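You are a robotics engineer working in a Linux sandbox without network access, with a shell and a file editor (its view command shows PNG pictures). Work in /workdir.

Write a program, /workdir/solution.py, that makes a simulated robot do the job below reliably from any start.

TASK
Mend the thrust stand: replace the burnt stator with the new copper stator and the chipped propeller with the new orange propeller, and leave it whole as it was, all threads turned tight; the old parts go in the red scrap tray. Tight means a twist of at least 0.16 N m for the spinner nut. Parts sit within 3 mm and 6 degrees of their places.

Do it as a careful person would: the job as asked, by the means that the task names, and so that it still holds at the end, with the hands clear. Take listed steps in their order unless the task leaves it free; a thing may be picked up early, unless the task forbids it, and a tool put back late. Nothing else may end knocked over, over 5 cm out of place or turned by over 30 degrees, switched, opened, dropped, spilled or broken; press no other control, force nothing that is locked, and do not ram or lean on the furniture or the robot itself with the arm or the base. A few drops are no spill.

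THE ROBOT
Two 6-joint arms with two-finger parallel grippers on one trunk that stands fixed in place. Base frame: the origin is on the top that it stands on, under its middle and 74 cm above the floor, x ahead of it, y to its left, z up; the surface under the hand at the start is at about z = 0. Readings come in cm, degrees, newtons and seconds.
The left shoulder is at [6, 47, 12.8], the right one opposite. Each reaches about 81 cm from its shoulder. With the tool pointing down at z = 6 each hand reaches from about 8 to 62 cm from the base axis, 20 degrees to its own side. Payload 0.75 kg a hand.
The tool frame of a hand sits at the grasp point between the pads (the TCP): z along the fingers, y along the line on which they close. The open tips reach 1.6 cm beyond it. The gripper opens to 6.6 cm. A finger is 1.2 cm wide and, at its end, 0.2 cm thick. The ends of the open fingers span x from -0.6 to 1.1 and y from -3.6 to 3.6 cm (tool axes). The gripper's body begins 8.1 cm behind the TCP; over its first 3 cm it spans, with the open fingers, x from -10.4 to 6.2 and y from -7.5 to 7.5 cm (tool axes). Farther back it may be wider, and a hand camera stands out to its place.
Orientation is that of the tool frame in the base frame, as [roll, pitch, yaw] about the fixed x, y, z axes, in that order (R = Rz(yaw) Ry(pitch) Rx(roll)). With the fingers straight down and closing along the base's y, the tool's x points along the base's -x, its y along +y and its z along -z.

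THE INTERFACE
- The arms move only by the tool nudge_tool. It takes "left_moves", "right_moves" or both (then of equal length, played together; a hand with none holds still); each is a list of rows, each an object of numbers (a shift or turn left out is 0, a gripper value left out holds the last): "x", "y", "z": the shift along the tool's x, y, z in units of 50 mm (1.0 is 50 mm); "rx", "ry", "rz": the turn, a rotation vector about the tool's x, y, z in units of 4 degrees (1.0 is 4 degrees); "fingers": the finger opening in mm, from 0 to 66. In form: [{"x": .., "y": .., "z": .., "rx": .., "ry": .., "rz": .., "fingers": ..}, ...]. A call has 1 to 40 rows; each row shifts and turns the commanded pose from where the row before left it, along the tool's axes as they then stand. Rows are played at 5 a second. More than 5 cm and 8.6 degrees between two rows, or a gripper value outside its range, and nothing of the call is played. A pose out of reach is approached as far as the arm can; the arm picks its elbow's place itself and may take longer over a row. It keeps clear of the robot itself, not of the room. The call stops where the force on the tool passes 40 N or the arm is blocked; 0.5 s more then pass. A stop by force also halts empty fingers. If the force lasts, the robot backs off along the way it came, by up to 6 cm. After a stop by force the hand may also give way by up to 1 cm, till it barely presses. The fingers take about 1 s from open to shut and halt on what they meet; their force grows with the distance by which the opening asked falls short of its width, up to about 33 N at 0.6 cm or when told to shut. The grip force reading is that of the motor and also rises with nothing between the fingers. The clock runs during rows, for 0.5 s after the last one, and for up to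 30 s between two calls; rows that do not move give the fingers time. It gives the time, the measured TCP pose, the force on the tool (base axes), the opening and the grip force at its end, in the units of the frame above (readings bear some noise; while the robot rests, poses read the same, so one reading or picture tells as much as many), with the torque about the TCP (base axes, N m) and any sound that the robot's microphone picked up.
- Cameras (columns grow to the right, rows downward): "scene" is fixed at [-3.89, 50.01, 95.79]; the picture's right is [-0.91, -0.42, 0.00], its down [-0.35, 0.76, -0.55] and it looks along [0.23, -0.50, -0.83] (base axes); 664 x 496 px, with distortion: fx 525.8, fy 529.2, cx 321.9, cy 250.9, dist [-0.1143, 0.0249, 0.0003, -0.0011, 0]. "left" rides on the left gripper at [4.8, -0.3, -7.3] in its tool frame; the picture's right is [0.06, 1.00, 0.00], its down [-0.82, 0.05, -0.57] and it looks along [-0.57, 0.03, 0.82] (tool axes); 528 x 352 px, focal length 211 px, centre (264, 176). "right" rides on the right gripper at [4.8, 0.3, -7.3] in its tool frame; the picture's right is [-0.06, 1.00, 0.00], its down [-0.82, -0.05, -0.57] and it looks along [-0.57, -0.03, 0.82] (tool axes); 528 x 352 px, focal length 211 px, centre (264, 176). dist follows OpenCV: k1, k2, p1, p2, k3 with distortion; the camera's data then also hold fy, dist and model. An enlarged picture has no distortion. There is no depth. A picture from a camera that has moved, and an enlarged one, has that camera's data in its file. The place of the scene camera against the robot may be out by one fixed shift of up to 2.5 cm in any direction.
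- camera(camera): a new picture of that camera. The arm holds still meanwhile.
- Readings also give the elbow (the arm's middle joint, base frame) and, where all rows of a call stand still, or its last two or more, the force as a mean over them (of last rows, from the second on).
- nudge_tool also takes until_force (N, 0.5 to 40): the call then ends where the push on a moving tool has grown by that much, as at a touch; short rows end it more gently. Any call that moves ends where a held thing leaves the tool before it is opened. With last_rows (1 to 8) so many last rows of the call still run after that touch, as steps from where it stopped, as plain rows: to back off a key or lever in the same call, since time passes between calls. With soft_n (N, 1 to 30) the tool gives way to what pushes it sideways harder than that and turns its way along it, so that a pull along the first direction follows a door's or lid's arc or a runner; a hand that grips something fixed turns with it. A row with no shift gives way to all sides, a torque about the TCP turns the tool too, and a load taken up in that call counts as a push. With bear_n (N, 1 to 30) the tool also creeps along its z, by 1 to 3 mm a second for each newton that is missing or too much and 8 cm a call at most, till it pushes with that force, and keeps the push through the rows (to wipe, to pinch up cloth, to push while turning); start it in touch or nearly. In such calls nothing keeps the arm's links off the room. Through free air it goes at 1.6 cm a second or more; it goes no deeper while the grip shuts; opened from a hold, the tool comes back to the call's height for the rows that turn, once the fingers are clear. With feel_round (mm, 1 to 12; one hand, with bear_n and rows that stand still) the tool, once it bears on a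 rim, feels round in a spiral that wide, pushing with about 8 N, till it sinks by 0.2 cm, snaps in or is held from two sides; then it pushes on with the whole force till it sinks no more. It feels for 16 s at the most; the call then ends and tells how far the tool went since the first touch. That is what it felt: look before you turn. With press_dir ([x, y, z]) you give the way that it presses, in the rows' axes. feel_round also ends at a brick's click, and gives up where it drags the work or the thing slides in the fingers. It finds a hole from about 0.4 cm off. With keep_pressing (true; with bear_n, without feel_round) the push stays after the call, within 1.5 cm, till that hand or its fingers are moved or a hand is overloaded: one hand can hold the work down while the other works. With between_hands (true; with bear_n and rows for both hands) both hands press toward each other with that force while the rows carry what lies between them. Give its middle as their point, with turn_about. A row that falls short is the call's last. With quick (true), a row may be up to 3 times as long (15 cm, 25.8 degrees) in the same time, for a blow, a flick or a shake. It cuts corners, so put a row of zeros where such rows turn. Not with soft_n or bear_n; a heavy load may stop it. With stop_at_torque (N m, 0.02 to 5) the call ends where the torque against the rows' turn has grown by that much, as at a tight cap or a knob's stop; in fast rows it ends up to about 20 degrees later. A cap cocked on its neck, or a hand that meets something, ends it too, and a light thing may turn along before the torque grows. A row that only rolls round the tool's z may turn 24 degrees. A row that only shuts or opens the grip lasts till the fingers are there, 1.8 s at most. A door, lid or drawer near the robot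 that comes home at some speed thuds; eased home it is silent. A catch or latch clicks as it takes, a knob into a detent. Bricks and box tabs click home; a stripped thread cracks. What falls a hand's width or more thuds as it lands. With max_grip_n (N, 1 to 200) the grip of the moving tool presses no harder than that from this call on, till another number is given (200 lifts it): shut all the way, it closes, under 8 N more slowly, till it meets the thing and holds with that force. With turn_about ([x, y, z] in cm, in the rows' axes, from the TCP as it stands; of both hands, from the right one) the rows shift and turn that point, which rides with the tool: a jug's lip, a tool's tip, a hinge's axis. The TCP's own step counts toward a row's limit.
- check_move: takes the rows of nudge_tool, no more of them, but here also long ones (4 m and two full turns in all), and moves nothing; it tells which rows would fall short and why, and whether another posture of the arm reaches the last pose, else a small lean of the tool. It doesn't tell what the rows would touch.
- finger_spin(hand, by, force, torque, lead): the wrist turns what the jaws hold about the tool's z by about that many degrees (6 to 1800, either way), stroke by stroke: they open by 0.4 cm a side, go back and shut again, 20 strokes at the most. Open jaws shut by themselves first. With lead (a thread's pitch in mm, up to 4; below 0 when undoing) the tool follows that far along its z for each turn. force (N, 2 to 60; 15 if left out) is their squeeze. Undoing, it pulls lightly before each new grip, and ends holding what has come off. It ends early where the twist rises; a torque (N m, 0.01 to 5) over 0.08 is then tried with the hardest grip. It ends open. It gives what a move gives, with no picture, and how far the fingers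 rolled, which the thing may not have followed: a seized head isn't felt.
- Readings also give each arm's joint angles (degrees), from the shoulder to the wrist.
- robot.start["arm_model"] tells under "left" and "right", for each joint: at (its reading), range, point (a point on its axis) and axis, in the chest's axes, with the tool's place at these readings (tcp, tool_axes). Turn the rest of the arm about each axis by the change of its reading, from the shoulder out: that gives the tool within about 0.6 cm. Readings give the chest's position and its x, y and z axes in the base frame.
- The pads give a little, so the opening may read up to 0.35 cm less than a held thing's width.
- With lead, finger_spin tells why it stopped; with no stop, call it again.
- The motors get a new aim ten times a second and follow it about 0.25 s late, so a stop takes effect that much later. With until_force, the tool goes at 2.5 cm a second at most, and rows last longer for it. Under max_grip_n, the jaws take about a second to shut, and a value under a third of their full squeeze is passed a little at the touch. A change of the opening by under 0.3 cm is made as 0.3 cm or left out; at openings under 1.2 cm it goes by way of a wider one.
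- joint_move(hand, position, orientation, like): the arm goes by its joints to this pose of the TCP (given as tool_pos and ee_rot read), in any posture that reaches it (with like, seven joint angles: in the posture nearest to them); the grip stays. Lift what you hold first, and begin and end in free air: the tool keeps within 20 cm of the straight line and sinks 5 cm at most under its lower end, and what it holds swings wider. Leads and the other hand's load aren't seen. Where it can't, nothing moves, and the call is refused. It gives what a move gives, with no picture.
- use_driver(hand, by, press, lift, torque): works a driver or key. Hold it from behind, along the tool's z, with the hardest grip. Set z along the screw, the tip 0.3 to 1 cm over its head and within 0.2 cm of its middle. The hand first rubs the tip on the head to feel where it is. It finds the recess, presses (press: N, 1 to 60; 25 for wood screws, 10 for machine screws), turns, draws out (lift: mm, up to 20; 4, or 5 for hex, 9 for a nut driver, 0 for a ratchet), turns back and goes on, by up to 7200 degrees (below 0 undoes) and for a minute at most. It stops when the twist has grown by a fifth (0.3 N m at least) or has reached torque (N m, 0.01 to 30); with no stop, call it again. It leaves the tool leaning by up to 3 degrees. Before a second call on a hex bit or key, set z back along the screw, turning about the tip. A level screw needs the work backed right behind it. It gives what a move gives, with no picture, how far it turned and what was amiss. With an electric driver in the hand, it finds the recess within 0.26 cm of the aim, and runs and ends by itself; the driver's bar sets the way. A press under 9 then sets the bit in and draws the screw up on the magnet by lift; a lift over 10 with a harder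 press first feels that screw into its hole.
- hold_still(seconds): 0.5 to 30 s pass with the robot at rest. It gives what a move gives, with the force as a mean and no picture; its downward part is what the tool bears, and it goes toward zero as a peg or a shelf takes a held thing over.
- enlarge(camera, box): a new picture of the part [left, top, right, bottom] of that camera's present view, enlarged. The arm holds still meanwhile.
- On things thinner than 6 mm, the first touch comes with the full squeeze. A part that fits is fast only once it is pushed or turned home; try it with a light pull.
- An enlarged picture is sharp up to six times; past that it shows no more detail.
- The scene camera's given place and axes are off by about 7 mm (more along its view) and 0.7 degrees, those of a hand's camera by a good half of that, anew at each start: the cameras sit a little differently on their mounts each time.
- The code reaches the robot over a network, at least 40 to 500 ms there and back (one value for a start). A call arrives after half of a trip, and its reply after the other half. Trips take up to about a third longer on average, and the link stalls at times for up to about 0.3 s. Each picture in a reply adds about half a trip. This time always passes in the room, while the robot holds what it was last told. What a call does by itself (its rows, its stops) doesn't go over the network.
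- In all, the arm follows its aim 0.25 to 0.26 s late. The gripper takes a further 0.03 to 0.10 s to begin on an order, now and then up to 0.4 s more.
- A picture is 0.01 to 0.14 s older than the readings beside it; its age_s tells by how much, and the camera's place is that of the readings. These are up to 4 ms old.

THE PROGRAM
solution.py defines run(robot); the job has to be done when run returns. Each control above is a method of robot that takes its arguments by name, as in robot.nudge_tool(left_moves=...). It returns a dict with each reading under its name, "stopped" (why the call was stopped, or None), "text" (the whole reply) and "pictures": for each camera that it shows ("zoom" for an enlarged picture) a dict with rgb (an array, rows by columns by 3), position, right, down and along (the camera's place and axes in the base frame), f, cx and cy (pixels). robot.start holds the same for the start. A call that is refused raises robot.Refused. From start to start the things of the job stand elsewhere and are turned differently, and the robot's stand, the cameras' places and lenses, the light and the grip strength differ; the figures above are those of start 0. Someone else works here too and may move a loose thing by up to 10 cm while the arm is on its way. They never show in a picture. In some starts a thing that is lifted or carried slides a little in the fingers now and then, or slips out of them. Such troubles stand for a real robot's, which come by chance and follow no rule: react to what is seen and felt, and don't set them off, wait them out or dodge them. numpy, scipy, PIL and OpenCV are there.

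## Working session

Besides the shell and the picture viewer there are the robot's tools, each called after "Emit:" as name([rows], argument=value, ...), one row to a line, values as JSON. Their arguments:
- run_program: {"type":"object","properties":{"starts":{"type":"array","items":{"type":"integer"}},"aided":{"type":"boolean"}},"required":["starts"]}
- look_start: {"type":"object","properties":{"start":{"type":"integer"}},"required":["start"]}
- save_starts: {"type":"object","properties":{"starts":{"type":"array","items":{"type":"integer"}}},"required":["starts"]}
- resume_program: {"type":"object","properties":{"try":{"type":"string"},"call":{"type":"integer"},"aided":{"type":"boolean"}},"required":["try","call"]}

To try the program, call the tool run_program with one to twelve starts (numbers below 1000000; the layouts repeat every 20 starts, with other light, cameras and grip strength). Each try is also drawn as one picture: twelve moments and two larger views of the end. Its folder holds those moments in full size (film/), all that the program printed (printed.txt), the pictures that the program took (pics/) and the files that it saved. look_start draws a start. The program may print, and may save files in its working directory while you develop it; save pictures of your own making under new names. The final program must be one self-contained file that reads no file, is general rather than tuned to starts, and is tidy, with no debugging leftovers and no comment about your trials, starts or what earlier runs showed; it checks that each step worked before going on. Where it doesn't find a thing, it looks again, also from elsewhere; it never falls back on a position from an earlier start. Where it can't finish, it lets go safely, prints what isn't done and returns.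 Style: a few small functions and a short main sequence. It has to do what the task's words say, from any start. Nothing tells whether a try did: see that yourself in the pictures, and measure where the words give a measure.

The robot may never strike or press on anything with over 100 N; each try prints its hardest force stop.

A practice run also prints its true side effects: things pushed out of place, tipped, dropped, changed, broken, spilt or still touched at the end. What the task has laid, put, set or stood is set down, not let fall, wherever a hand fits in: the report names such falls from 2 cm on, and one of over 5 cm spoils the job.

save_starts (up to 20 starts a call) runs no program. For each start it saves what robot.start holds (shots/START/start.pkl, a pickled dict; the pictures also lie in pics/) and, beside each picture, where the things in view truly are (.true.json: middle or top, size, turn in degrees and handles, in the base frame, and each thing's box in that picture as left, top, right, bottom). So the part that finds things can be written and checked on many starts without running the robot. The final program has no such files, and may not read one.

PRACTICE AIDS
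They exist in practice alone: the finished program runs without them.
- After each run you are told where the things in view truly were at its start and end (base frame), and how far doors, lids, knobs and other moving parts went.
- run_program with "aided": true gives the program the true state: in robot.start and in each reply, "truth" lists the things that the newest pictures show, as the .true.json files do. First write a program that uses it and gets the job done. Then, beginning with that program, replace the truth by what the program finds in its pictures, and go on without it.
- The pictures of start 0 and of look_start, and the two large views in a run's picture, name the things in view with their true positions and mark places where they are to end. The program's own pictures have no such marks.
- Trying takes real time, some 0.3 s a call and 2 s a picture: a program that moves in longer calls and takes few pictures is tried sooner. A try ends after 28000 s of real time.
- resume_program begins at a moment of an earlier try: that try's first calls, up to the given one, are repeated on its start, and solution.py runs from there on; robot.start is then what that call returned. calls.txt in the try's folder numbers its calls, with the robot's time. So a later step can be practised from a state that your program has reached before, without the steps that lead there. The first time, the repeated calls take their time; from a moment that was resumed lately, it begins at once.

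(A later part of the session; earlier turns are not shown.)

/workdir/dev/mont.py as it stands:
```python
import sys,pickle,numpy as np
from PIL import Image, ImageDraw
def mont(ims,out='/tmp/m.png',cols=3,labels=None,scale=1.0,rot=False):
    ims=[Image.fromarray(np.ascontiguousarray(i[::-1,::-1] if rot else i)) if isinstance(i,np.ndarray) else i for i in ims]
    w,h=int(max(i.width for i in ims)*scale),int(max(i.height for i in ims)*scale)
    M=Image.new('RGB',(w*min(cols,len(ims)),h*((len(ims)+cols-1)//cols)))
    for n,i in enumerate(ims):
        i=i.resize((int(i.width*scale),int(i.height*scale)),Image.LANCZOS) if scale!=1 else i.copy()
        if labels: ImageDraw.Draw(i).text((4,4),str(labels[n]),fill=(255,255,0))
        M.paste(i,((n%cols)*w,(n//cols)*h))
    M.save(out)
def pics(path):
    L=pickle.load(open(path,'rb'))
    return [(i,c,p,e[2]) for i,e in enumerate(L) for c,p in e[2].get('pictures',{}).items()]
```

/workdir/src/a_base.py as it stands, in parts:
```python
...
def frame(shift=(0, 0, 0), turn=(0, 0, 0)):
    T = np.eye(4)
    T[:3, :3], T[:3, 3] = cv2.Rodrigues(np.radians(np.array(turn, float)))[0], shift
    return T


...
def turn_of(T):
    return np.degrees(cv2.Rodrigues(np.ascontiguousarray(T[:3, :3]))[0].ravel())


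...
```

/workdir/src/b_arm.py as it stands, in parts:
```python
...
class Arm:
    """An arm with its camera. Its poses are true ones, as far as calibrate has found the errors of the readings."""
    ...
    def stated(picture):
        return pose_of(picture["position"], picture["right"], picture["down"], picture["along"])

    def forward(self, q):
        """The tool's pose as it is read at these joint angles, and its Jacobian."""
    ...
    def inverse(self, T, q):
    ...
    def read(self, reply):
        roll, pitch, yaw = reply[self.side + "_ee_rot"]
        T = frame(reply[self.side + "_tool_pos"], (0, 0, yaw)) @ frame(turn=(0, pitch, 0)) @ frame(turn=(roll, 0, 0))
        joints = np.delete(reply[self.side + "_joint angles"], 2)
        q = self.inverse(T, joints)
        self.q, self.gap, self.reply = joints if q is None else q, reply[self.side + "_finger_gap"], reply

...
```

```bash
cd /workdir; cut -c1-230 runs/010_start0/out.txt | head -150
```

```text
   0  > explore t=0.0
   5    find_fingers -> True 
  25    find_fingers -> True 
  64    calibrate right True -> None <[31.31 -8.21  0.00] -0.7 t0.0> views 8 err [-0.00  0.26  0.20 -1.13 -2.92 -0.18 -0.00  0.00 -0.18 -0.04  0.10 -0.11 -0.14  0.02  0.05]
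  90    calibrate left False -> None <[31.31 -8.21  0.00] -0.7 t0.0> views 8 err [ 2.13  0.05  0.78 -4.79  1.43 -1.98  2.50 -0.18  0.04  0.09  0.03  0.12  0.20 -0.31 -0.27]
  90    > find new copper stator [10] t=
  90      sightings new copper stator [10] -> (<[ 16.50 -19.00   0.00] 45.0 t0.0>) 
  96      inspect right new copper stator <[ 16.50 -19.00   0.00] 45.0 t0.0> 2.000 -> <[ 16.29 -18.76  -0.08] 33.1 t0.0> score 0.62 truth [ 15.00 -18.60   0.00] yaw 33.0 tilt 0
  96    > find new orange propeller [10] t=
  96      sightings new orange propeller [10] -> (<[ 33.83 -29.88   0.00] 56.3 t0.0>, <[ 59.75 -17.00   0.00] 90.0 t0.0>) 
 101      inspect right new orange propeller <[ 33.83 -29.88   0.00] 56.3 t0.0> 2.000 -> <[ 34.05 -30.11  -0.13] 55.0 t0.0> score 0.59 truth [ 32.90 -29.70   0.05] yaw -126.0 tilt 0
 101  > unscrew t=
 106    settle <[31.30 -8.31 15.60] -93.1 t0.0> 0.200 -> True miss [ 0.09 -0.15 -0.02] F [2.2, 2.0, 2.8]
 106    > grip_nut right 13.200 150 t=185.8
 107      roll 150 -> True q6 150.1 at <[31.43 -8.26 13.88] -93.5 t0.1> gap 4.20 F [1.1, 2.7, 2.6] M [-0.16, 0.12, -0.01]
 108      inspect right spinner nut <[31.31 -8.21 13.20] -0.7 t0.0> 0.600 0.600 -> <[31.31 -8.25 13.00] -0.7 t0.0> score 0.60 truth [30.00 -8.00 13.20] yaw -90.0 tilt 0
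 114      settle <[31.31 -8.35 15.10] -93.2 t0.0> 0.080 6 -> True miss [-0.01 -0.05  0.08] F [5.3, 8.5, 0.9]
 115      shut_on spinner nut -> True at <[31.19 -8.23 13.53] -93.2 t0.3> gap 2.69 F [5.9, 9.1, 1.7] M [-0.09, 0.15, 0.02]
 116    roll -150 12 -> True q6 -149.5 at <[31.22 -8.20 13.65] -153.2 t0.1> gap 2.69 F [2.8, 4.4, -0.2] M [0.42, 0.04, -0.04]
 117    > grip_nut right 13.304 150 t=203.1
 118      roll 150 -> True q6 149.6 at <[31.02 -8.36 13.60] -92.5 t0.6> gap 4.17 F [1.3, 2.0, -1.6] M [0.04, -0.02, -0.02]
 119      inspect right spinner nut <[31.31 -8.21 13.30] -0.7 t0.0> 0.600 0.600 -> <[31.33 -8.23 13.08] -0.7 t0.0> score 0.62 truth [30.00 -8.00 13.30] yaw -149.0 tilt 0
 125      settle <[31.32 -8.33 15.18] -93.2 t0.0> 0.080 6 -> False miss [ 0.01  0.15  0.19] F [-0.7, -0.7, -4.3]
 126      shut_on spinner nut -> True at <[31.20 -7.77 13.80] -92.6 t0.7> gap 2.55 F [-1.7, -0.1, -2.7] M [0.05, 0.05, -0.02]
 127    roll -150 20 -> True q6 -148.9 at <[31.52 -8.03 13.91] -154.4 t0.8> gap 2.55 F [0.8, 0.8, -0.6] M [-0.28, 0.16, -0.05]
 128    > grip_nut right 13.408 150 t=220.6
 129      roll 150 -> True q6 149.8 at <[31.50 -7.79 14.07] -93.2 t1.4> gap 4.23 F [0.4, -0.2, -2.4] M [0.13, -0.07, 0.04]
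 130      inspect right spinner nut <[31.31 -8.21 13.41] -0.7 t0.0> 0.600 0.600 -> <[31.32 -8.24 13.21] -0.7 t0.0> score 0.62 truth [30.00 -8.00 13.40] yaw 141.0 tilt 0
 136      settle <[31.31 -8.34 15.31] -93.2 t0.0> 0.080 6 -> False miss [-0.08 -0.02 -0.03] F [-4.7, -9.9, -2.2]
 137      shut_on spinner nut -> True at <[31.20 -8.07 13.71] -93.3 t0.5> gap 2.66 F [-2.5, -5.5, 2.9] M [-0.07, 0.05, 0.0]
 138    roll -150 20 -> True q6 -149.5 at <[31.33 -8.14 13.79] -153.6 t0.6> gap 2.66 F [-2.0, -3.6, 7.9] M [0.13, -0.08, -0.02]
 139    > grip_nut right 13.512 150 t=239.2
 140      roll 150 -> True q6 149.3 at <[31.19 -7.90 13.80] -92.3 t0.2> gap 4.17 F [1.0, 0.1, 1.9] M [-0.15, 0.11, 0.0]
 141      inspect right spinner nut <[31.31 -8.21 13.51] -0.7 t0.0> 0.600 0.600 -> <[31.32 -8.24 13.30] -0.7 t0.0> score 0.64 truth [30.00 -8.00 13.50] yaw 82.0 tilt 0
 147      settle <[31.31 -8.34 15.40] -93.1 t0.0> 0.080 6 -> False miss [ 0.08  0.11 -0.10] F [0.0, 0.2, -3.5]
 148      shut_on spinner nut -> True at <[31.18 -7.83 13.73] -93.1 t0.4> gap 2.62 F [-3.0, -3.9, -5.3] M [0.12, 0.06, 0.03]
 149    roll -150 20 -> True q6 -149.6 at <[31.55 -7.99 13.80] -153.4 t0.4> gap 2.62 F [0.1, 0.2, 0.4] M [0.27, 0.09, -0.02]
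 150    > grip_nut right 13.617 150 t=257.9
 151      roll 150 -> True q6 149.3 at <[31.40 -7.75 13.95] -92.3 t1.0> gap 4.20 F [4.1, 6.1, -0.6] M [-0.18, 0.05, 0.03]
 152      inspect right spinner nut <[31.31 -8.21 13.62] -0.7 t0.0> 0.600 0.600 -> <[31.31 -8.24 13.38] -0.7 t0.0> score 0.63 truth [30.00 -8.00 13.60] yaw 18.0 tilt 0
 156      settle <[31.30 -8.34 15.48] -93.1 t0.0> 0.080 6 -> True miss [ 0.06 -0.00  0.05] F [-2.0, -2.6, -4.7]
 157      shut_on spinner nut -> True at <[31.21 -7.99 13.90] -92.9 t0.6> gap 2.55 F [1.0, 3.7, 0.4] M [-0.18, 0.15, -0.05]
 158    roll -150 20 -> True q6 -149.1 at <[31.43 -8.08 14.02] -154.2 t0.6> gap 2.55 F [1.4, 3.8, 0.6] M [-0.29, 0.09, 0.01]
 159    > grip_nut right 13.721 150 t=273.9
 160      roll 150 -> True q6 149.5 at <[31.35 -8.06 14.06] -92.9 t0.5> gap 4.23 F [0.3, 1.3, -2.7] M [0.13, -0.12, 0.01]
 161      inspect right spinner nut <[31.31 -8.21 13.72] -0.7 t0.0> 0.600 0.600 -> <[31.32 -8.23 13.49] -0.7 t0.0> score 0.62 truth [30.00 -8.00 13.70] yaw -45.0 tilt 0
 167      settle <[31.31 -8.33 15.59] -93.1 t0.0> 0.080 6 -> False miss [-0.11  0.07  0.20] F [-5.8, -9.3, -2.5]
 168      shut_on spinner nut -> True at <[31.19 -7.96 14.11] -92.7 t0.4> gap 2.69 F [-3.5, -7.6, 0.3] M [0.24, -0.15, 0.01]
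 169    roll -150 20 -> True q6 -149.2 at <[31.43 -8.07 14.18] -153.9 t0.6> gap 2.69 F [-2.9, -4.9, 5.6] M [-0.4, -0.04, -0.03]
 171    comes_off right -> False at <[31.39 -8.13 14.37] -153.9 t0.5> gap 2.69 F [3.5, 5.3, 5.5] M [-0.35, 0.11, 0.05]
 172    > grip_nut right 13.825 150 t=294.7
 173      roll 150 -> True q6 149.5 at <[31.28 -7.98 14.38] -92.6 t0.1> gap 4.17 F [0.7, 0.4, -0.7] M [0.1, -0.07, -0.03]
 174      inspect right spinner nut <[31.31 -8.21 13.82] -0.7 t0.0> 0.600 0.600 -> <[31.32 -8.25 13.65] -0.7 t0.0> score 0.64 truth [30.00 -8.00 13.80] yaw -106.0 tilt 0
 180      settle <[31.32 -8.35 15.75] -93.2 t0.0> 0.080 6 -> True miss [ 0.03  0.02  0.05] F [3.9, 5.9, 2.1]
 181      shut_on spinner nut -> True at <[31.18 -7.94 13.95] -93.0 t0.5> gap 2.55 F [3.7, 8.4, 0.2] M [-0.12, 0.12, -0.01]
 182    roll -150 20 -> True q6 -149.3 at <[31.50 -8.05 14.05] -154.0 t0.7> gap 2.48 F [4.2, 9.5, 1.7] M [-0.26, 0.09, -0.03]
 184    comes_off right -> False at <[31.49 -8.05 14.09] -154.0 t0.6> gap 2.48 F [5.2, 9.5, 3.8] M [-0.3, 0.17, 0.04]
 185    > grip_nut right 13.929 150 t=314.7
 186      roll 150 -> True q6 149.4 at <[31.34 -7.98 13.94] -92.5 t0.8> gap 4.20 F [2.9, 6.2, 1.5] M [-0.04, -0.02, 0.02]
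 187      inspect right spinner nut <[31.31 -8.21 13.93] -0.7 t0.0> 0.600 0.600 -> <[31.34 -8.24 13.68] -0.7 t0.0> score 0.65 truth [30.00 -8.00 13.90] yaw -173.0 tilt 0
 190      settle <[31.33 -8.34 15.78] -93.2 t0.0> 0.080 6 -> True miss [-0.05  0.02  0.03] F [-5.6, -7.2, -3.2]
 191      shut_on spinner nut -> True at <[31.21 -7.97 14.15] -92.8 t0.5> gap 2.62 F [-4.9, -5.5, 0.3] M [0.1, -0.12, -0.03]
 192    roll -150 20 -> True q6 -149.4 at <[31.47 -8.10 14.18] -153.9 t0.7> gap 2.62 F [-6.0, -6.1, 0.0] M [0.1, 0.0, -0.02]
 193    comes_off right -> True at <[31.48 -8.10 15.11] -153.8 t0.8> gap 2.62 F [-0.8, -0.8, -5.4] M [0.19, -0.04, -0.02]
 195    inspect right spinner nut <[31.33 -8.24 14.88] -61.5 t0.9> 0.700 0.900 3.000 -> <[31.45 -8.27 14.94] -61.5 t0.5> score 0.60 truth [30.00 -8.00 15.10] yaw 126.0 tilt 1
 195    free_spot spinner nut (right) -> <[17.00 -8.00  0.00] 0.0 t0.0> 
 195    > set_down right <[17.00 -8.00  0.00] 166.6 t0.0> t=
 199      inspect right spinner nut <[16.93 -7.72  4.19] 166.7 t0.2> 0.700 0.900 3.000 -> <[17.17 -7.69  4.16] 166.7 t0.8> score 0.56 truth [15.90 -7.50  4.20] yaw -6.0 tilt 1
 200      settle <[16.93 -7.90  3.11] 74.2 t0.3> 0.200 3 -> True miss [ 0.04 -0.15 -0.10] F [0.4, 2.4, 3.2]
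 201      settle <[16.93 -7.90  2.16] 74.2 t0.3> 0.150 2 -> True miss [ 0.04 -0.07  0.03] F [0.8, 2.2, 2.4]
 204      inspect right spinner nut <[17.00 -8.00  0.00] 166.6 t0.0> 1.200 -> <[17.09 -7.97 -0.08] 166.6 t0.0> score 0.46 truth [15.90 -7.90  0.00] yaw -2.0 tilt 0
 204  > put_aside red prop washer t=
 204    free_spot red prop washer (right) -> <[ 17.50   0.50   0.00] 0.0 t0.0> 
 204    > pick red prop washer <[ 17.50   0.50   0.00] 0.0 t0.0> range(0, 360, 30) (right) t=
 204      plan red prop washer <[ 17.50   0.50   0.00] 0.0 t0.0> range(0, 360, 30) (right) -> (right, <[ 0.25  0.00  1.85] -0.0 t0.0>, <[ 17.50   0.50   0.00] 0.0 t0.0>) 
 204      > approach right red prop washer <[ 0.25  0.00  1.85] -0.0 t0.0> t=
 209        sight right red prop washer -> (<[31.24 -8.31  0.02] -0.7 t0.0>, view) score 0.57 d [-0.07 -0.09  0.02]
 211        settle <[31.49 -8.31 14.27] -0.7 t0.0> 0.100 5 -> True miss [ 0.04  0.04 -0.11] F [-0.2, 1.0, 3.1]
 211      approach -> True 
 212      shut_on red prop washer -> True at <[31.31 -8.30 12.40] -1.2 t0.3> gap 2.69 F [1.8, 3.3, 7.5] M [-0.15, 0.04, 0.02]
 214      inspect right red prop washer <[31.24 -8.45 14.89] -1.1 t0.2> 0.700 0.900 3.000 -> <[31.21 -8.41 14.92] -1.1 t0.2> score 0.78 truth [29.90 -8.10 15.05] yaw -90.0 tilt 0
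 214    pick -> (right, <[ 17.50   0.50   0.00] 0.0 t0.0>) 
 214    > set_down right <[ 17.50   0.50   0.00] 0.0 t0.0> t=
 218      inspect right red prop washer <[ 17.31   0.50   4.02] 1.0 t0.3> 0.700 0.900 3.000 -> <[ 17.31   0.47   3.94] 1.0 t0.3> score 0.81 truth [ 16.10   0.60   3.85] yaw -88.0 tilt 0
 221      settle <[ 17.81   0.53   2.78] -0.4 t0.3> 0.200 3 -> True miss [-0.12  0.04 -0.02] F [-0.8, -1.1, -3.0]
 223      settle <[ 17.81   0.53   1.83] -0.4 t0.3> 0.150 2 -> True miss [ 0.00 -0.08 -0.01] F [-3.4, -8.5, 1.2]
 226      inspect right red prop washer <[ 17.50   0.50   0.00] 0.0 t0.0> 1.200 -> <[ 17.53   0.45   0.07] 0.0 t0.0> score 0.82 truth [ 16.30   0.50   0.05] yaw -89.0 tilt 0
 226  > scrap chipped propeller t=
 226    > pick chipped propeller <[ 35.50  26.00   0.40] 90.0 t0.0> (0, 180) (left, right) t=
 226      plan chipped propeller <[ 35.50  26.00   0.40] 90.0 t0.0> (0, 180) (left, right) -> (left, <[ 0.33 -0.00  2.17] 180.0 t20.0>, <[ 35.50  26.00   0.40] 90.0 t0.0>) 
 229      > approach left chipped propeller <[ 0.33 -0.00  2.17] 180.0 t20.0> t=388.8
 233        sight left chipped propeller -> (<[31.34 -8.17  0.05] -0.7 t0.0>, view) score 0.35 d [ 0.03  0.05  0.05]
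 238        settle <[31.34 -7.84 13.52] -90.7 t20.0> 0.100 5 -> False miss [ 0.21 -0.13  0.71] F [-6.0, 12.4, -4.5]
 238      approach -> True 
 239      shut_on chipped propeller -> False at <[31.35 -8.38 12.59] -90.5 t20.5> gap 0.73 F [-4.6, 8.8, 0.2] M [-0.11, 0.09, 0.02]
 239      > find_again left chipped propeller t=406.0
 250        > find chipped propeller (view, view, view) t=
 250          sightings chipped propeller (view, view, view) -> () 
 284          sightings chipped propeller [10] -> () 
 318          sightings chipped propeller [10] -> () 
 354          sightings chipped propeller [10] -> () 
 354          ! find Failed('the chipped propeller is not to be found')
 354        ! find_again Failed('the chipped propeller is not to be found')
 354      ! pick Failed('the chipped propeller is not to be found')
 354    ! scrap Failed('the chipped propeller is not to be found')
```

```bash
cd /workdir; cut -c1-230 runs/010_start12/out.txt | head; cut -c1-230 runs/010_start7/out.txt | head -20; python3 - <<'E'
import pickle
for r,a,b in (('010_start12',30,44),('010_start7',66,77)):
    L=pickle.load(open('runs/%s/log.pkl'%r,'rb'))
    for i in range(a,b):
        n,k,x=L[i]
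        if n=='nudge_tool': print(i,[ (kk,len(v)) for kk,v in k.items()],x['right_tool_pos'],x['right_ee_rot'],x['right_joint angles'],x['right_elbow'],x['right_force'],x['stopped'])
E
```

```text
   0  > explore t=0.0
   5    find_fingers -> True 
  26    find_fingers -> True 
  41    ! explore Failed('the right hand is stopped on its way: stopped in row 3 (right hand): the arm was blocked (upper arm on something outside); the commanded pose is now the measured one')
   0  > explore t=0.0
   5    find_fingers -> True 
  25    find_fingers -> True 
  74    ! explore Failed('the right hand is stopped on its way: stopped in row 3 (right hand): the arm was blocked; the commanded pose is now the measured one')
31 [('right_moves', 6)] [19.01, -25.19, 31.52] [-179.9, 0.4, 179.8] [59.4, -17.7, 0.0, 91.6, -0.4, 106.0, 59.5] [4.18, -50.01, 43.2] [4.2, 4.9, 3.0] None
32 [('right_moves', 1)] [19.12, -24.97, 31.62] [-179.9, 0.0, -179.6] [59.2, -17.1, 0.0, 90.9, 0.0, 106.3, 58.8] [4.4, -49.71, 43.21] [-3.5, -3.2, -5.6] None
34 [('right_moves', 6)] [8.53, -24.93, 31.56] [-179.5, 0.2, 179.8] [83.7, -23.1, 0.0, 96.0, -0.3, 107.5, 83.8] [5.3, -53.29, 42.69] [2.2, 7.1, 4.0] None
35 [('right_moves', 1)] [8.22, -24.85, 31.47] [-179.6, 0.2, 179.5] [84.5, -23.2, 0.0, 96.3, -0.2, 107.3, 84.8] [5.4, -53.29, 42.71] [3.0, 8.6, 5.5] None
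37 [('right_moves', 6)] [-2.91, -25.3, 31.84] [179.3, 0.4, -179.7] [112.8, -21.3, 0.0, 94.0, -0.6, 106.8, 112.2] [8.11, -51.91, 42.89] [2.2, -4.8, -4.7] None
38 [('right_moves', 1)] [-2.81, -24.94, 31.67] [179.9, 0.1, -179.6] [111.9, -20.7, 0.0, 93.9, -0.1, 106.6, 111.4] [7.9, -51.7, 43.01] [1.1, -4.6, -2.5] None
40 [('right_moves', 17)] [-1.19, -25.89, 30.96] [-179.6, 0.4, -179.0] [109.0, -23.3, 0.0, 97.4, -0.2, 106.4, 107.9] [8.1, -53.11, 42.68] [0.1, -2.3, -3.7] stopped in row 3 (right hand): the arm was blocked (upper arm on something outside); the commanded pose is now the measured one
41 [('right_moves', 17)] [-0.63, -26.08, 30.1] [-178.1, 0.7, -177.8] [107.7, -23.3, 0.0, 99.1, -0.2, 106.3, 105.4] [7.89, -53.09, 42.69] [0.3, -1.8, -3.7] stopped in row 3 (right hand): the arm was blocked (upper arm on something outside); the commanded pose is now the measured one
42 [('right_moves', 16)] [-0.07, -26.26, 29.34] [-176.6, 1.1, -176.9] [106.5, -23.3, 0.0, 100.7, -0.2, 106.2, 103.4] [7.81, -53.19, 42.71] [1.1, -2.0, -3.5] stopped in row 3 (right hand): the arm was blocked (upper arm on something outside); the commanded pose is now the measured one
43 [('right_moves', 16)] [0.5, -26.49, 28.61] [-175.0, 1.0, -176.2] [105.0, -23.4, 0.0, 102.2, 0.0, 106.2, 101.2] [7.71, -53.19, 42.72] [0.4, -1.9, -2.7] stopped in row 3 (right hand): the arm was blocked; the commanded pose is now the measured one
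67 [('right_moves', 7)] [8.15, -33.14, 31.74] [179.6, 0.5, 179.8] [81.8, -38.0, 0.0, 105.3, -0.4, 112.3, 81.8] [3.97, -60.62, 40.09] [0.9, 4.1, 3.3] None
68 [('right_moves', 1)] [8.26, -32.77, 31.6] [-179.5, -0.1, -179.7] [80.9, -36.9, 0.0, 105.0, 0.1, 112.4, 80.6] [3.89, -60.1, 40.38] [-1.8, -2.5, -5.0] None
70 [('right_moves', 9)] [-2.78, -33.04, 31.6] [-179.9, 0.3, 179.9] [122.4, -33.4, 0.0, 103.1, -0.2, 110.5, 122.4] [12.2, -56.8, 41.1] [3.1, -2.2, -4.3] None
71 [('right_moves', 1)] [-2.69, -33.09, 31.84] [179.4, -0.1, 179.9] [122.3, -33.9, 0.0, 102.9, -0.2, 110.5, 122.2] [12.31, -57.0, 41.0] [-1.0, 1.1, -1.6] None
73 [('right_moves', 19)] [8.01, -35.08, 28.95] [179.5, 0.0, -178.8] [80.1, -43.4, 0.0, 113.4, 0.2, 109.5, 78.9] [3.21, -63.0, 38.68] [1.9, -1.1, -3.8] stopped in row 11 (right hand): the arm was blocked (upper arm on something outside); the commanded pose is now the measured one
74 [('right_moves', 11)] [8.78, -35.06, 28.73] [179.7, 0.0, -177.3] [76.7, -43.1, 0.0, 113.8, 0.1, 109.0, 74.0] [2.31, -62.7, 38.81] [0.8, -0.6, -2.9] stopped in row 3 (right hand): the arm was blocked; the commanded pose is now the measured one
75 [('right_moves', 10)] [22.2, -37.87, 25.57] [-179.7, -0.9, -179.5] [29.2, -31.8, 0.0, 114.0, 0.2, 98.9, 28.7] [-3.41, -52.3, 41.41] [-4.1, -1.9, -3.0] None
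76 [('right_moves', 1)] [22.23, -38.14, 25.77] [179.9, 0.6, 179.6] [28.8, -33.0, 0.0, 114.3, -0.2, 98.2, 29.2] [-4.01, -52.5, 41.19] [4.6, 1.6, 4.0] None
```

View /workdir/runs/010_start12/film.png

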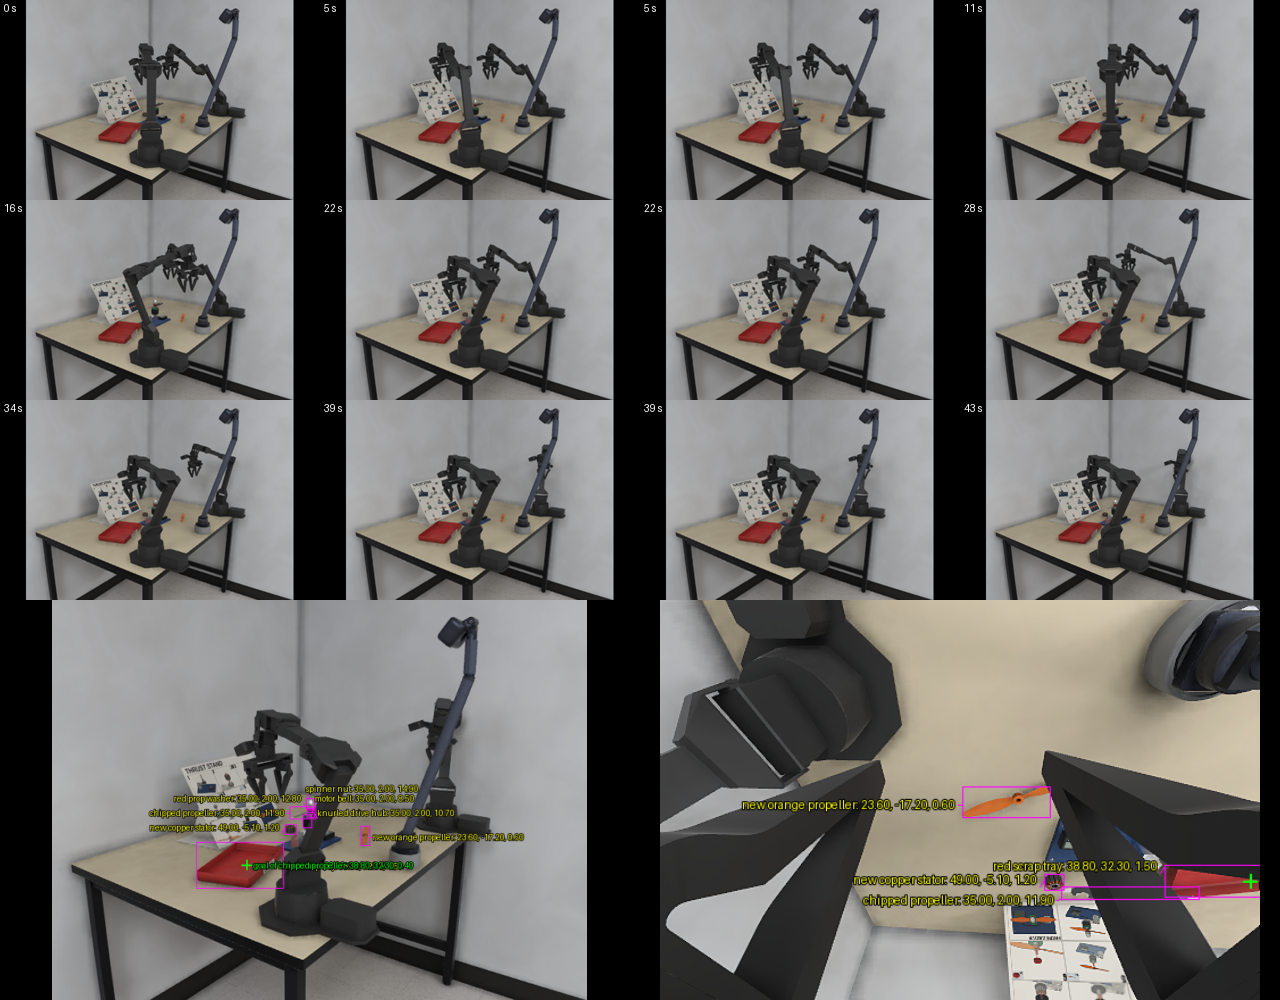

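```bash
cd /workdir; cut -c1-230 runs/010_start4/out.txt | head -30; python3 - <<'E'
import pickle,sys,numpy as np
sys.path.insert(0,'dev')
from mont import *
L=pickle.load(open('runs/010_start0/log.pkl','rb'))
for i in range(230,241):
    n,k,x=L[i]
    if n=='nudge_tool': print(i,[ (kk,len(v)) for kk,v in k.items()],x['left_tool_pos'],x['left_ee_rot'],x['left_joint angles'],x['left_force'],x['left_finger_gap'],x['stopped'])
ims=[(i,p['rgb']) for i,e in enumerate(L) for c,p in e[2].get('pictures',{}).items() if i in (233,238,239) and c!='scene']
print([i for i,_ in ims], L[238][2].keys())
mont([m for _,m in ims],'/tmp/m.png',3,[i for i,_ in ims])
E
```

```text
   0  > explore t=0.0
   5    find_fingers -> True 
  25    find_fingers -> False 
  31    find_fingers -> False 
  37    find_fingers -> False 
  43    find_fingers -> False 
  49    find_fingers -> False 
  93    calibrate right True -> None <[10.54 -8.17  0.00] -0.7 t0.0> views 8 err [ 0.00 -0.05  0.46 -3.31  0.06  0.88 -0.00 -0.00  0.13 -0.64  1.01  0.80 -0.09  0.09  0.19]
 135    calibrate left False -> None <[10.54 -8.17  0.00] -0.7 t0.0> views 8 err [ 0.17  0.22  0.14  1.35 -1.07  1.53  0.87 -0.03  0.27  0.03 -0.01 -0.08 -0.09 -0.21 -0.19]
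 135    > find new copper stator [10] t=
 135      sightings new copper stator [10] -> (<[ 22.50 -26.25   0.00] 90.0 t0.0>, <[ -2.02 -18.83   0.00] 161.6 t0.0>) 
 143      inspect right new copper stator <[ 22.50 -26.25   0.00] 90.0 t0.0> 2.000 -> <[ 22.26 -26.46  -0.08] 95.1 t0.0> score 0.61 truth [ 22.10 -26.00   0.00] yaw 6.0 tilt 0
 143    > find new orange propeller [10] t=
 143      sightings new orange propeller [10] -> (<[ -1.90 -18.80   0.00] 153.4 t0.0>, <[ 36.25 -25.75   0.00] 90.0 t0.0>) 
 147      inspect right new orange propeller <[ -1.90 -18.80   0.00] 153.4 t0.0> 2.000 -> None score 0.09 truth [ -7.60 -16.70   0.05] yaw 159.0 tilt 0
 151      inspect right new orange propeller <[ 36.25 -25.75   0.00] 90.0 t0.0> 2.000 -> None score 0.15 truth [ -7.60 -16.70   0.05] yaw 159.0 tilt 0
 175      find_fingers -> False 
 181      find_fingers -> False 
 187      find_fingers -> False 
 193      find_fingers -> False 
 199      find_fingers -> False 
 202      sightings new orange propeller [10] -> (<[ -3.91 -17.89   0.00] 158.2 t0.0>, <[ 35.89 -22.63   0.00] 87.0 t0.0>) 
 208      inspect right new orange propeller <[ -3.91 -17.89   0.00] 158.2 t0.0> 2.000 -> None score 0.12 truth [ -7.60 -16.70   0.05] yaw 159.0 tilt 0
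 214      inspect right new orange propeller <[ 35.89 -22.63   0.00] 87.0 t0.0> 2.000 -> None score 0.13 truth [ -7.60 -16.70   0.05] yaw 159.0 tilt 0
 238      find_fingers -> False 
 244      find_fingers -> False 
 250      find_fingers -> False 
 256      find_fingers -> False 
 262      find_fingers -> False 
 265      sightings new orange propeller [10] -> (<[ -3.60 -18.05   0.00] 161.6 t0.0>) 
230 [('left_moves', 2)] [20.03, 37.19, 26.3] [-174.7, -0.7, -176.7] [29.4, -36.8, 0.0, 115.6, 4.9, 98.8, 33.5] [-0.6, -0.3, 0.2] 3.6 None
231 [('left_moves', 24)] [29.79, -7.89, 20.72] [-176.1, 23.1, 94.2] [62.4, 40.2, 0.0, 35.9, 12.6, 84.2, -23.3] [-7.6, 13.9, -5.5] 3.6 None
232 [('left_moves', 3)] [29.69, -8.24, 16.95] [-175.5, 23.6, 94.6] [62.5, 38.5, 0.0, 46.5, 13.6, 75.2, -25.1] [8.5, -16.7, 3.2] 3.6 None
234 [('left_moves', 3)] [29.76, -8.11, 14.44] [-175.7, 23.9, 95.2] [62.4, 37.4, 0.0, 53.3, 13.9, 69.2, -26.0] [8.2, -15.6, 1.9] 3.6 None
235 [('left_moves', 1)] [30.13, -8.0, 14.55] [-176.2, 24.2, 95.5] [62.2, 37.0, 0.0, 53.9, 13.4, 68.5, -25.8] [6.9, -13.5, 2.2] 3.6 None
236 [('left_moves', 1)] [29.67, -7.92, 14.51] [-176.0, 23.8, 95.3] [62.5, 36.7, 0.0, 54.3, 13.4, 68.7, -25.7] [5.7, -9.6, -1.0] 3.6 None
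237 [('left_moves', 1)] [29.74, -7.94, 14.81] [-175.7, 24.3, 95.4] [62.3, 36.7, 0.0, 54.0, 14.0, 68.9, -26.0] [-4.9, 8.9, -2.5] 3.6 None
238 [('left_moves', 1)] [30.03, -8.14, 15.28] [-176.4, 24.8, 95.5] [62.4, 36.8, 0.0, 52.9, 13.3, 69.0, -25.4] [-6.0, 12.4, -4.5] 3.6 None
239 [('left_moves', 2)] [29.82, -8.21, 15.27] [-176.2, 24.6, 95.4] [62.5, 36.9, 0.0, 52.8, 13.4, 69.2, -25.4] [-4.6, 8.8, 0.2] 0.73 None
240 [('left_moves', 2)] [29.86, -8.26, 15.26] [-176.3, 24.7, 95.4] [62.5, 37.0, 0.0, 52.7, 13.4, 69.1, -25.4] [-3.5, 4.8, -0.3] 6.61 None
[233] dict_keys(['stopped', 'text', 'time_s', 'left_tool_pos', 'left_ee_rot', 'left_force', 'left_moment', 'left_finger_gap', 'left_grip_force', 'left_joint angles', 'left_elbow', 'right_tool_pos', 'right_ee_rot', 'right_force', 'right_moment', 'right_finger_gap', 'right_grip_force', 'right_joint angles', 'right_elbow', "left joints allow a turn about the tool's z of", 'chest position', 'chest axes', 'truth', 'pictures'])
```

```bash
cd /workdir; cat > dev/fric.py <<'E'
import pickle,sys,numpy as np
np.set_printoptions(precision=2,suppress=True,linewidth=200,floatmode='fixed',sign=' ')
exec(open('/workdir/src/a_base.py').read()+open('/workdir/src/b_arm.py').read())
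def trace(run,side):
    L=pickle.load(open('/workdir/runs/%s/log.pkl'%run,'rb'))
    class R: start=L[0][2]
    a=Arm(R,side); cmd=a.q.copy(); T=a.forward(cmd)[0]; out=[]
    for i,(n,k,x) in enumerate(L):
        if n=='nudge_tool' and side+'_moves' in k:
            q0=a.q.copy(); c0=cmd.copy(); prev=cmd
            for r in k[side+'_moves']:
                T=T@frame([5*r.get(c,0) for c in 'xyz'],[4*r.get(c,0) for c in ('rx','ry','rz')]); prev=cmd; c=a.inverse(T,cmd); cmd=cmd if c is None else c
            a.read(x)
            if x['stopped']: cmd=a.q.copy(); T=a.forward(cmd)[0]
            out.append(dict(i=i,n=len(k[side+'_moves']),q0=q0,q=a.q.copy(),c0=c0,c=cmd.copy(),last=cmd-prev,F=x[side+'_force'],gap=a.gap,stop=x['stopped'],fing='fingers' in k[side+'_moves'][0]))
    return out
if __name__=='__main__':
    for o in trace(sys.argv[1],sys.argv[2]):
        if int(sys.argv[3])<=o['i']<=int(sys.argv[4]): print(o['i'],o['n'],'dc',o['c']-o['c0'],'dq',o['q']-o['q0'],'dev',o['c']-o['q'],'F' if o['fing'] else '')
E
python3 dev/fric.py 010_start0 left 226 240; python3 dev/fric.py 010_start0 right 102 150
```

```text
230 2 dc [ 0.00  0.00  0.00  0.00  0.00  0.00] dq [-0.29  0.60 -0.60  0.20  0.12 -0.14] dev [ 1.02  1.14 -0.83 -0.77  0.42  0.85] F
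231 24 dc [ 31.98  76.94 -80.33   9.04 -14.61 -58.17] dq [ 33.09  76.94 -79.64   7.71 -14.74 -56.80] dev [-0.09  1.15 -1.52  0.56  0.56 -0.53] 
232 3 dc [ 0.04 -4.79 12.30  0.74 -9.75 -1.54] dq [ 0.05 -1.72 10.55  0.98 -8.92 -1.77] dev [-0.11 -1.93  0.24  0.31 -0.28 -0.29] 
234 3 dc [-0.06 -1.33  7.22  0.04 -6.41 -0.73] dq [-0.03 -1.03  6.69  0.18 -5.99 -0.83] dev [-0.14 -2.23  0.77  0.18 -0.69 -0.19] 
235 1 dc [-0.34 -0.41  0.53 -0.53 -0.41  0.61] dq [-0.24 -0.30  0.38 -0.36 -0.58  0.15] dev [-0.24 -2.33  0.91  0.01 -0.53  0.27] 
236 1 dc [ 0.50 -0.10  0.13  0.61  0.67 -0.54] dq [ 0.36 -0.34  0.58 -0.03  0.18  0.13] dev [-0.10 -2.09  0.47  0.64 -0.04 -0.39] 
237 1 dc [-0.45  2.06 -1.37  0.26  0.00 -0.16] dq [-0.21 -0.18 -0.11  0.54 -0.01 -0.27] dev [-0.34  0.14 -0.80  0.36 -0.02 -0.29] 
238 1 dc [ 0.36  0.42 -0.34 -0.70  0.01  0.61] dq [ 0.01  0.16 -1.07 -0.57  0.10  0.47] dev [ 0.00  0.40 -0.07  0.23 -0.12 -0.15] 
239 2 dc [ 0.00  0.00  0.00  0.00  0.00  0.00] dq [ 0.18  0.17 -0.32  0.06  0.40  0.10] dev [-0.18  0.24  0.25  0.17 -0.52 -0.25] F
240 2 dc [ 0.00  0.00  0.00  0.00  0.00  0.00] dq [ 0.01  0.06 -0.05 -0.05 -0.14  0.02] dev [-0.19  0.18  0.30  0.23 -0.39 -0.27] F
102 2 dc [ 0.00  0.00  0.00  0.00  0.00  0.00] dq [ 0.22 -0.30 -0.26 -0.29  0.16  0.24] dev [-0.12 -0.70 -0.38 -0.34  0.06 -0.07] F
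103 30 dc [ 25.17  28.22 -34.53   0.25   8.20 149.83] dq [ 24.80  27.34 -34.73  -0.11   8.26 149.41] dev [ 0.25  0.18 -0.18  0.01  0.00  0.36] 
104 1 dc [ 0.09 -2.44  2.78  1.14 -2.34  0.18] dq [ 0.30 -0.38  1.66  0.64 -1.97  0.41] dev [ 0.04 -1.87  0.94  0.51 -0.36  0.13] 
105 4 dc [-0.48  1.88  6.78  0.11 -6.77 -0.75] dq [-0.16 -0.10  6.42  0.30 -6.24 -0.40] dev [-0.28  0.11  1.31  0.32 -0.89 -0.21] 
106 1 dc [-0.05  0.18  0.37 -0.59 -0.52  0.68] dq [-0.24 -0.02  0.72 -0.21 -0.72  0.36] dev [-0.09  0.31  0.96 -0.06 -0.69  0.11] 
107 1 dc [-0.00 -0.00  0.00  0.00  0.00 -0.40] dq [-0.04  0.04  0.04 -0.05  0.01 -0.03] dev [-0.06  0.27  0.92 -0.01 -0.70 -0.27] 
109 1 dc [ 0.46  0.26  0.51  0.41 -0.72 -0.29] dq [ 0.25  0.25  0.48  0.21 -0.71 -0.48] dev [ 0.15  0.28  0.95  0.19 -0.72 -0.07] 
110 1 dc [-0.35 -1.85  0.02 -0.54 -0.03  0.83] dq [-0.04 -0.14  0.52 -0.42 -0.42  0.78] dev [-0.16 -1.42  0.44  0.07 -0.33 -0.02] 
111 1 dc [-0.00  1.92 -1.44  0.67  0.90 -0.95] dq [ 0.03 -0.03 -0.65  0.52  0.56 -0.71] dev [-0.19  0.53 -0.34  0.22  0.01 -0.27] 
112 1 dc [-0.04  0.15  1.02 -0.64 -0.66  0.75] dq [-0.11  0.47 -0.10 -0.45  0.03  0.54] dev [-0.12  0.21  0.77  0.02 -0.68 -0.05] 
113 1 dc [ 0.36 -2.15  0.25  0.61 -0.20 -0.80] dq [ 0.03 -0.18  0.20  0.45 -0.42 -0.72] dev [ 0.20 -1.76  0.83  0.19 -0.46 -0.13] 
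114 1 dc [ 0.03 -0.15  0.03 -0.64  0.73  0.93] dq [ 0.09 -0.36  0.20 -0.43  0.12  0.63] dev [ 0.15 -1.55  0.66 -0.02  0.15  0.18] 
115 2 dc [ 0.00  0.00  0.00  0.00  0.00  0.00] dq [ 0.07 -0.03  0.03  0.02  0.35 -0.02] dev [ 0.08 -1.52  0.62 -0.04 -0.21  0.20] F
116 26 dc [   0.01    0.01   -0.02   -0.05    0.01 -300.39] dq [   0.27   -0.13   -0.01   -0.05   -0.03 -299.66] dev [-0.18 -1.37  0.61 -0.04 -0.17 -0.53] 
117 2 dc [ 0.00  0.00  0.00  0.00  0.00  0.00] dq [ 0.00 -0.00 -0.04 -0.01  0.04 -0.19] dev [-0.18 -1.37  0.65 -0.03 -0.21 -0.34] F
118 16 dc [ -0.01  -0.01   0.02   0.05  -0.01 299.98] dq [ -0.11  -0.07   0.24  -0.12   0.28 299.35] dev [-0.09 -1.32  0.43  0.13 -0.49  0.30] 
120 1 dc [-0.35  2.04 -1.26  0.59 -0.23  0.21] dq [-0.30  0.33 -0.67  0.55 -0.18  0.54] dev [-0.14  0.39 -0.15  0.17 -0.55 -0.03] 
121 1 dc [ 0.01  0.15  0.98 -0.62 -0.19 -0.71] dq [ 0.02  0.10  0.12 -0.55 -0.29 -0.44] dev [-0.15  0.44  0.70  0.11 -0.45 -0.30] 
122 1 dc [-0.01  0.03 -0.93  0.74  0.60  0.73] dq [-0.03  0.23 -0.13  0.67  0.37  0.53] dev [-0.13  0.24 -0.10  0.18 -0.23 -0.09] 
123 1 dc [ 0.01 -2.01  1.01 -0.72 -0.78 -0.80] dq [-0.08 -0.01  0.11 -0.36 -0.51 -0.56] dev [-0.04 -1.76  0.81 -0.18 -0.50 -0.32] 
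124 1 dc [ 0.40 -0.19 -0.01  0.43  0.74  0.77] dq [ 0.29 -0.14  0.13 -0.17  0.35  0.62] dev [ 0.07 -1.81  0.67  0.42 -0.11 -0.17] 
125 1 dc [-0.50 -0.05 -1.04  0.23 -0.61 -0.85] dq [-0.19 -0.14 -0.35  0.42 -0.27 -0.74] dev [-0.24 -1.72 -0.02  0.23 -0.44 -0.27] 
126 2 dc [ 0.00  0.00  0.00  0.00  0.00  0.00] dq [ 0.17 -0.05 -0.10  0.19  0.03 -0.05] dev [-0.40 -1.67  0.08  0.04 -0.47 -0.22] F
127 15 dc [   0.01    0.02   -0.02   -0.05    0.01 -299.30] dq [  -0.23   -0.21    0.12   -0.06    0.04 -298.42] dev [-0.16 -1.44 -0.06  0.05 -0.50 -1.10] 
128 2 dc [ 0.00  0.00  0.00  0.00  0.00  0.00] dq [-0.02 -0.01 -0.09  0.01 -0.02 -0.81] dev [-0.15 -1.44  0.03  0.04 -0.48 -0.28] F
129 16 dc [ -0.01  -0.02   0.02   0.05  -0.01 299.98] dq [ -0.07  -0.09  -0.05   0.01  -0.42 299.52] dev [-0.09 -1.37  0.10  0.08 -0.07  0.18] 
131 1 dc [ 0.31  1.85  0.92 -0.62  0.89  0.22] dq [ 0.02  0.35  0.03 -0.44  1.20  0.40] dev [ 0.20  0.14  1.00 -0.10 -0.38  0.00] 
132 1 dc [ 0.13  0.05  0.12  0.48 -0.93 -0.73] dq [ 0.11  0.31 -0.03  0.09 -0.46 -0.21] dev [ 0.22 -0.12  1.14  0.28 -0.86 -0.52] 
133 1 dc [ 0.01 -2.08  0.17 -0.01  0.02 -0.03] dq [ 0.24 -0.10  0.21 -0.05 -0.24 -0.26] dev [-0.01 -2.10  1.11  0.32 -0.61 -0.28] 
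134 1 dc [-0.53 -0.17 -0.95  0.04  0.76  0.73] dq [-0.30 -0.43 -0.11  0.24  0.53  0.49] dev [-0.23 -1.85  0.26  0.12 -0.38 -0.04] 
135 1 dc [ 0.38  2.10  0.90 -0.63 -0.77 -0.73] dq [ 0.07 -0.04  0.37 -0.44 -0.80 -0.42] dev [ 0.08  0.29  0.79 -0.08 -0.35 -0.35] 
136 1 dc [ 0.01  0.30 -1.23  0.62  1.02  0.67] dq [ 0.11  0.38 -0.39  0.15  0.77  0.43] dev [-0.02  0.22 -0.05  0.40 -0.10 -0.11] 
137 2 dc [ 0.00  0.00  0.00  0.00  0.00  0.00] dq [ 0.04  0.21 -0.46  0.08  0.53  0.05] dev [-0.05  0.01  0.42  0.32 -0.63 -0.16] F
138 16 dc [   0.01    0.02   -0.02   -0.04    0.01 -300.46] dq [   0.02   -0.15    0.08    0.13   -0.05 -299.74] dev [-0.06  0.18  0.32  0.15 -0.58 -0.87] 
139 2 dc [ 0.00  0.00  0.00  0.00  0.00  0.00] dq [ 0.00 -0.05  0.04 -0.07 -0.07 -0.39] dev [-0.06  0.23  0.27  0.22 -0.52 -0.48] F
140 16 dc [ -0.01  -0.02   0.02   0.04  -0.01 299.98] dq [  0.03   0.06  -0.08   0.11  -0.33 299.15] dev [-0.10  0.16  0.37  0.15 -0.19  0.35] 
142 1 dc [-0.41 -1.91  0.85 -0.31 -0.60  0.21] dq [-0.37 -0.03  0.44 -0.07 -0.25  0.63] dev [-0.14 -1.71  0.78 -0.09 -0.55 -0.07] 
143 1 dc [ 0.49 -0.14 -0.96 -0.10  0.56  0.06] dq [ 0.17 -0.13 -0.01 -0.27  0.21  0.20] dev [ 0.18 -1.72 -0.17  0.07 -0.20 -0.21] 
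144 1 dc [ 0.02  0.00 -0.07  0.57 -0.65 -0.65] dq [ 0.17 -0.16 -0.15  0.34 -0.50 -0.67] dev [ 0.02 -1.56 -0.09  0.30 -0.34 -0.19] 
145 1 dc [-0.46  1.96  1.00 -0.57  0.84  1.02] dq [-0.13  0.03  0.04 -0.36  0.60  1.12] dev [-0.31  0.37  0.87  0.09 -0.10 -0.28] 
146 1 dc [-0.03  0.13  0.05  0.59 -0.74 -1.10] dq [-0.15  0.23  0.19  0.27 -0.12 -0.77] dev [-0.18  0.26  0.73  0.42 -0.72 -0.61] 
147 1 dc [ 0.41 -1.94 -0.98 -0.47 -0.15  0.68] dq [ 0.15 -0.02 -0.09 -0.17 -0.58  0.34] dev [ 0.08 -1.66 -0.17  0.12 -0.29 -0.28] 
148 2 dc [ 0.00  0.00  0.00  0.00  0.00  0.00] dq [ 0.27 -0.08 -0.04  0.14  0.07  0.06] dev [-0.20 -1.59 -0.13 -0.02 -0.36 -0.34] F
149 16 dc [   0.01    0.02   -0.02   -0.05    0.01 -300.37] dq [  -0.09    0.02   -0.17   -0.30    0.10 -299.79] dev [-0.09 -1.59  0.02  0.23 -0.45 -0.91] 
150 2 dc [ 0.00  0.00  0.00  0.00  0.00  0.00] dq [ 0.06 -0.01 -0.01 -0.01  0.02 -0.24] dev [-0.15 -1.59  0.03  0.24 -0.47 -0.68] F
```

```bash
cd /workdir; python3 - <<'E'
import sys; sys.argv=['x']
exec(open('dev/fric.py').read().split("if __name__")[0])
L=pickle.load(open('runs/010_start0/log.pkl','rb'))
class R: start=L[0][2]
A={s:Arm(R,s) for s in ('left','right')}
D=[];J=[]
for i,(n,k,x) in enumerate(L[1:],1):
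    if n=='nudge_tool':
        s='left' if 'left_moves' in k else 'right'; A[s].read(x); last=(i,s,len(k[s+'_moves']))
        if x['pictures']: print('pics in nudge',i,x['pictures'].keys())
        J.append(np.delete(x[s+'_joint angles'],2)-A[s].q)
    elif L[i-1][0]=='nudge_tool':
        a=A[k['camera']]; p=list(x['pictures'].values())[0]; T=a.stated(p)@inv(a.mount); T0=a.forward(a.q)[0]
        D.append(np.r_[(T-T0)[:3,3],turn_of(T@inv(T0))])
        if 100<i<240: print(i,last,D[-1],a.inverse(T,a.q)-a.q,p.get('age_s'))
print(np.std(D,0),np.mean(D,0)); print(np.std(np.diff(J[80:160],axis=0),0)/1.41)
print(L[238][2]['text'])
E
```

```text
108 (107, 'right', 1) [ 0.13  0.06  0.02  0.01 -0.10 -0.02] [-0.06  0.20 -0.35 -0.08  0.09 -0.03] 0.091
119 (118, 'right', 16) [ 0.17  0.07  0.00  0.02 -0.10 -0.32] [-0.10  0.24 -0.38 -0.06  0.06  0.22] 0.085
130 (129, 'right', 16) [ 0.17  0.02  0.04 -0.04 -0.19 -0.38] [-0.09  0.15 -0.32 -0.17  0.08  0.31] 0.092
141 (140, 'right', 16) [ 0.15  0.06 -0.00 -0.01 -0.06 -0.22] [-0.10  0.25 -0.39 -0.05  0.10  0.13] 0.099
152 (151, 'right', 16) [ 0.13  0.09  0.02  0.05 -0.05 -0.26] [-0.07  0.24 -0.40 -0.01  0.09  0.20] 0.109
161 (160, 'right', 16) [ 0.15  0.07  0.02  0.06 -0.06 -0.43] [-0.11  0.21 -0.36 -0.01  0.05  0.33] 0.097
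174 (173, 'right', 15) [ 0.13  0.05  0.08 -0.03 -0.13 -0.35] [-0.06  0.19 -0.44 -0.12  0.20  0.31] 0.111
187 (186, 'right', 15) [ 0.15  0.06  0.00 -0.04 -0.04 -0.45] [-0.09  0.27 -0.43 -0.04  0.16  0.36] 0.1
195 (194, 'right', 1) [ 0.25 -0.02  0.04 -0.05 -0.07 -0.00] [-0.24  0.26 -0.48 -0.10  0.23 -0.23] 0.093
199 (198, 'right', 8) [ 0.04 -0.16  0.00  0.07  0.02 -0.14] [-0.13 -0.27  0.41  0.04 -0.20 -0.01] 0.093
204 (203, 'right', 5) [ 0.04 -0.06  0.12  0.09 -0.05 -0.04] [-0.06 -0.24  0.10 -0.03  0.04 -0.01] 0.112
209 (208, 'right', 2) [-0.02 -0.02  0.02  0.07 -0.04 -0.04] [ 0.01 -0.13  0.17  0.00 -0.12  0.05] 0.102
214 (213, 'right', 6) [ 0.01  0.01  0.04  0.00 -0.08  0.02] [ 0.02 -0.01 -0.06 -0.06  0.02  0.00] 0.11
218 (217, 'right', 8) [ 0.01 -0.02 -0.03  0.05 -0.02 -0.05] [-0.02 -0.05  0.16 -0.00 -0.16  0.04] 0.115
226 (225, 'right', 3) [-0.00  0.01  0.03  0.07 -0.06 -0.02] [ 0.02 -0.07  0.05 -0.04 -0.07  0.06] 0.096
233 (232, 'left', 3) [-0.01 -0.00  0.12 -0.02 -0.08  0.05] [ 0.04 -0.04 -0.14 -0.10  0.11  0.12] 0.087
[ 0.06  0.06  0.05  0.10  0.10  0.11] [ 0.03 -0.02  0.03  0.01 -0.01 -0.04]
[ 0.03  0.04  0.06  0.03  0.06  0.05]
time_s: 404.2
left_tool_pos: [30.03, -8.14, 15.28]
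left_ee_rot: [-176.4, 24.8, 95.5]
left_force: [-6.0, 12.4, -4.5]
left_moment: [-0.13, -0.05, 0.0]
left_finger_gap: 3.6
left_grip_force: 0.1
left_joint angles: [62.4, 36.8, 0.0, 52.9, 13.3, 69.0, -25.4]
left_elbow: [16.6, 26.9, 33.3]
right_tool_pos: [21.45, -38.15, 25.87]
right_ee_rot: [-179.6, -3.4, -179.6]
right_force: [-0.7, -1.3, -1.4]
right_moment: [0.05, -0.02, 0.03]
right_finger_gap: 4.38
right_grip_force: 0.1
right_joint angles: [28.4, -31.9, 0.0, 113.5, 1.3, 101.6, 28.1]
right_elbow: [-3.51, -52.09, 41.4]
left joints allow a turn about the tool's z of: [150.0, -200.0]
chest position: [0.0, 0.0, 12.8]
chest axes: [[1.0, 0.0, 0.0], [0.0, 1.0, 0.0], [0.0, 0.0, 1.0]]
```

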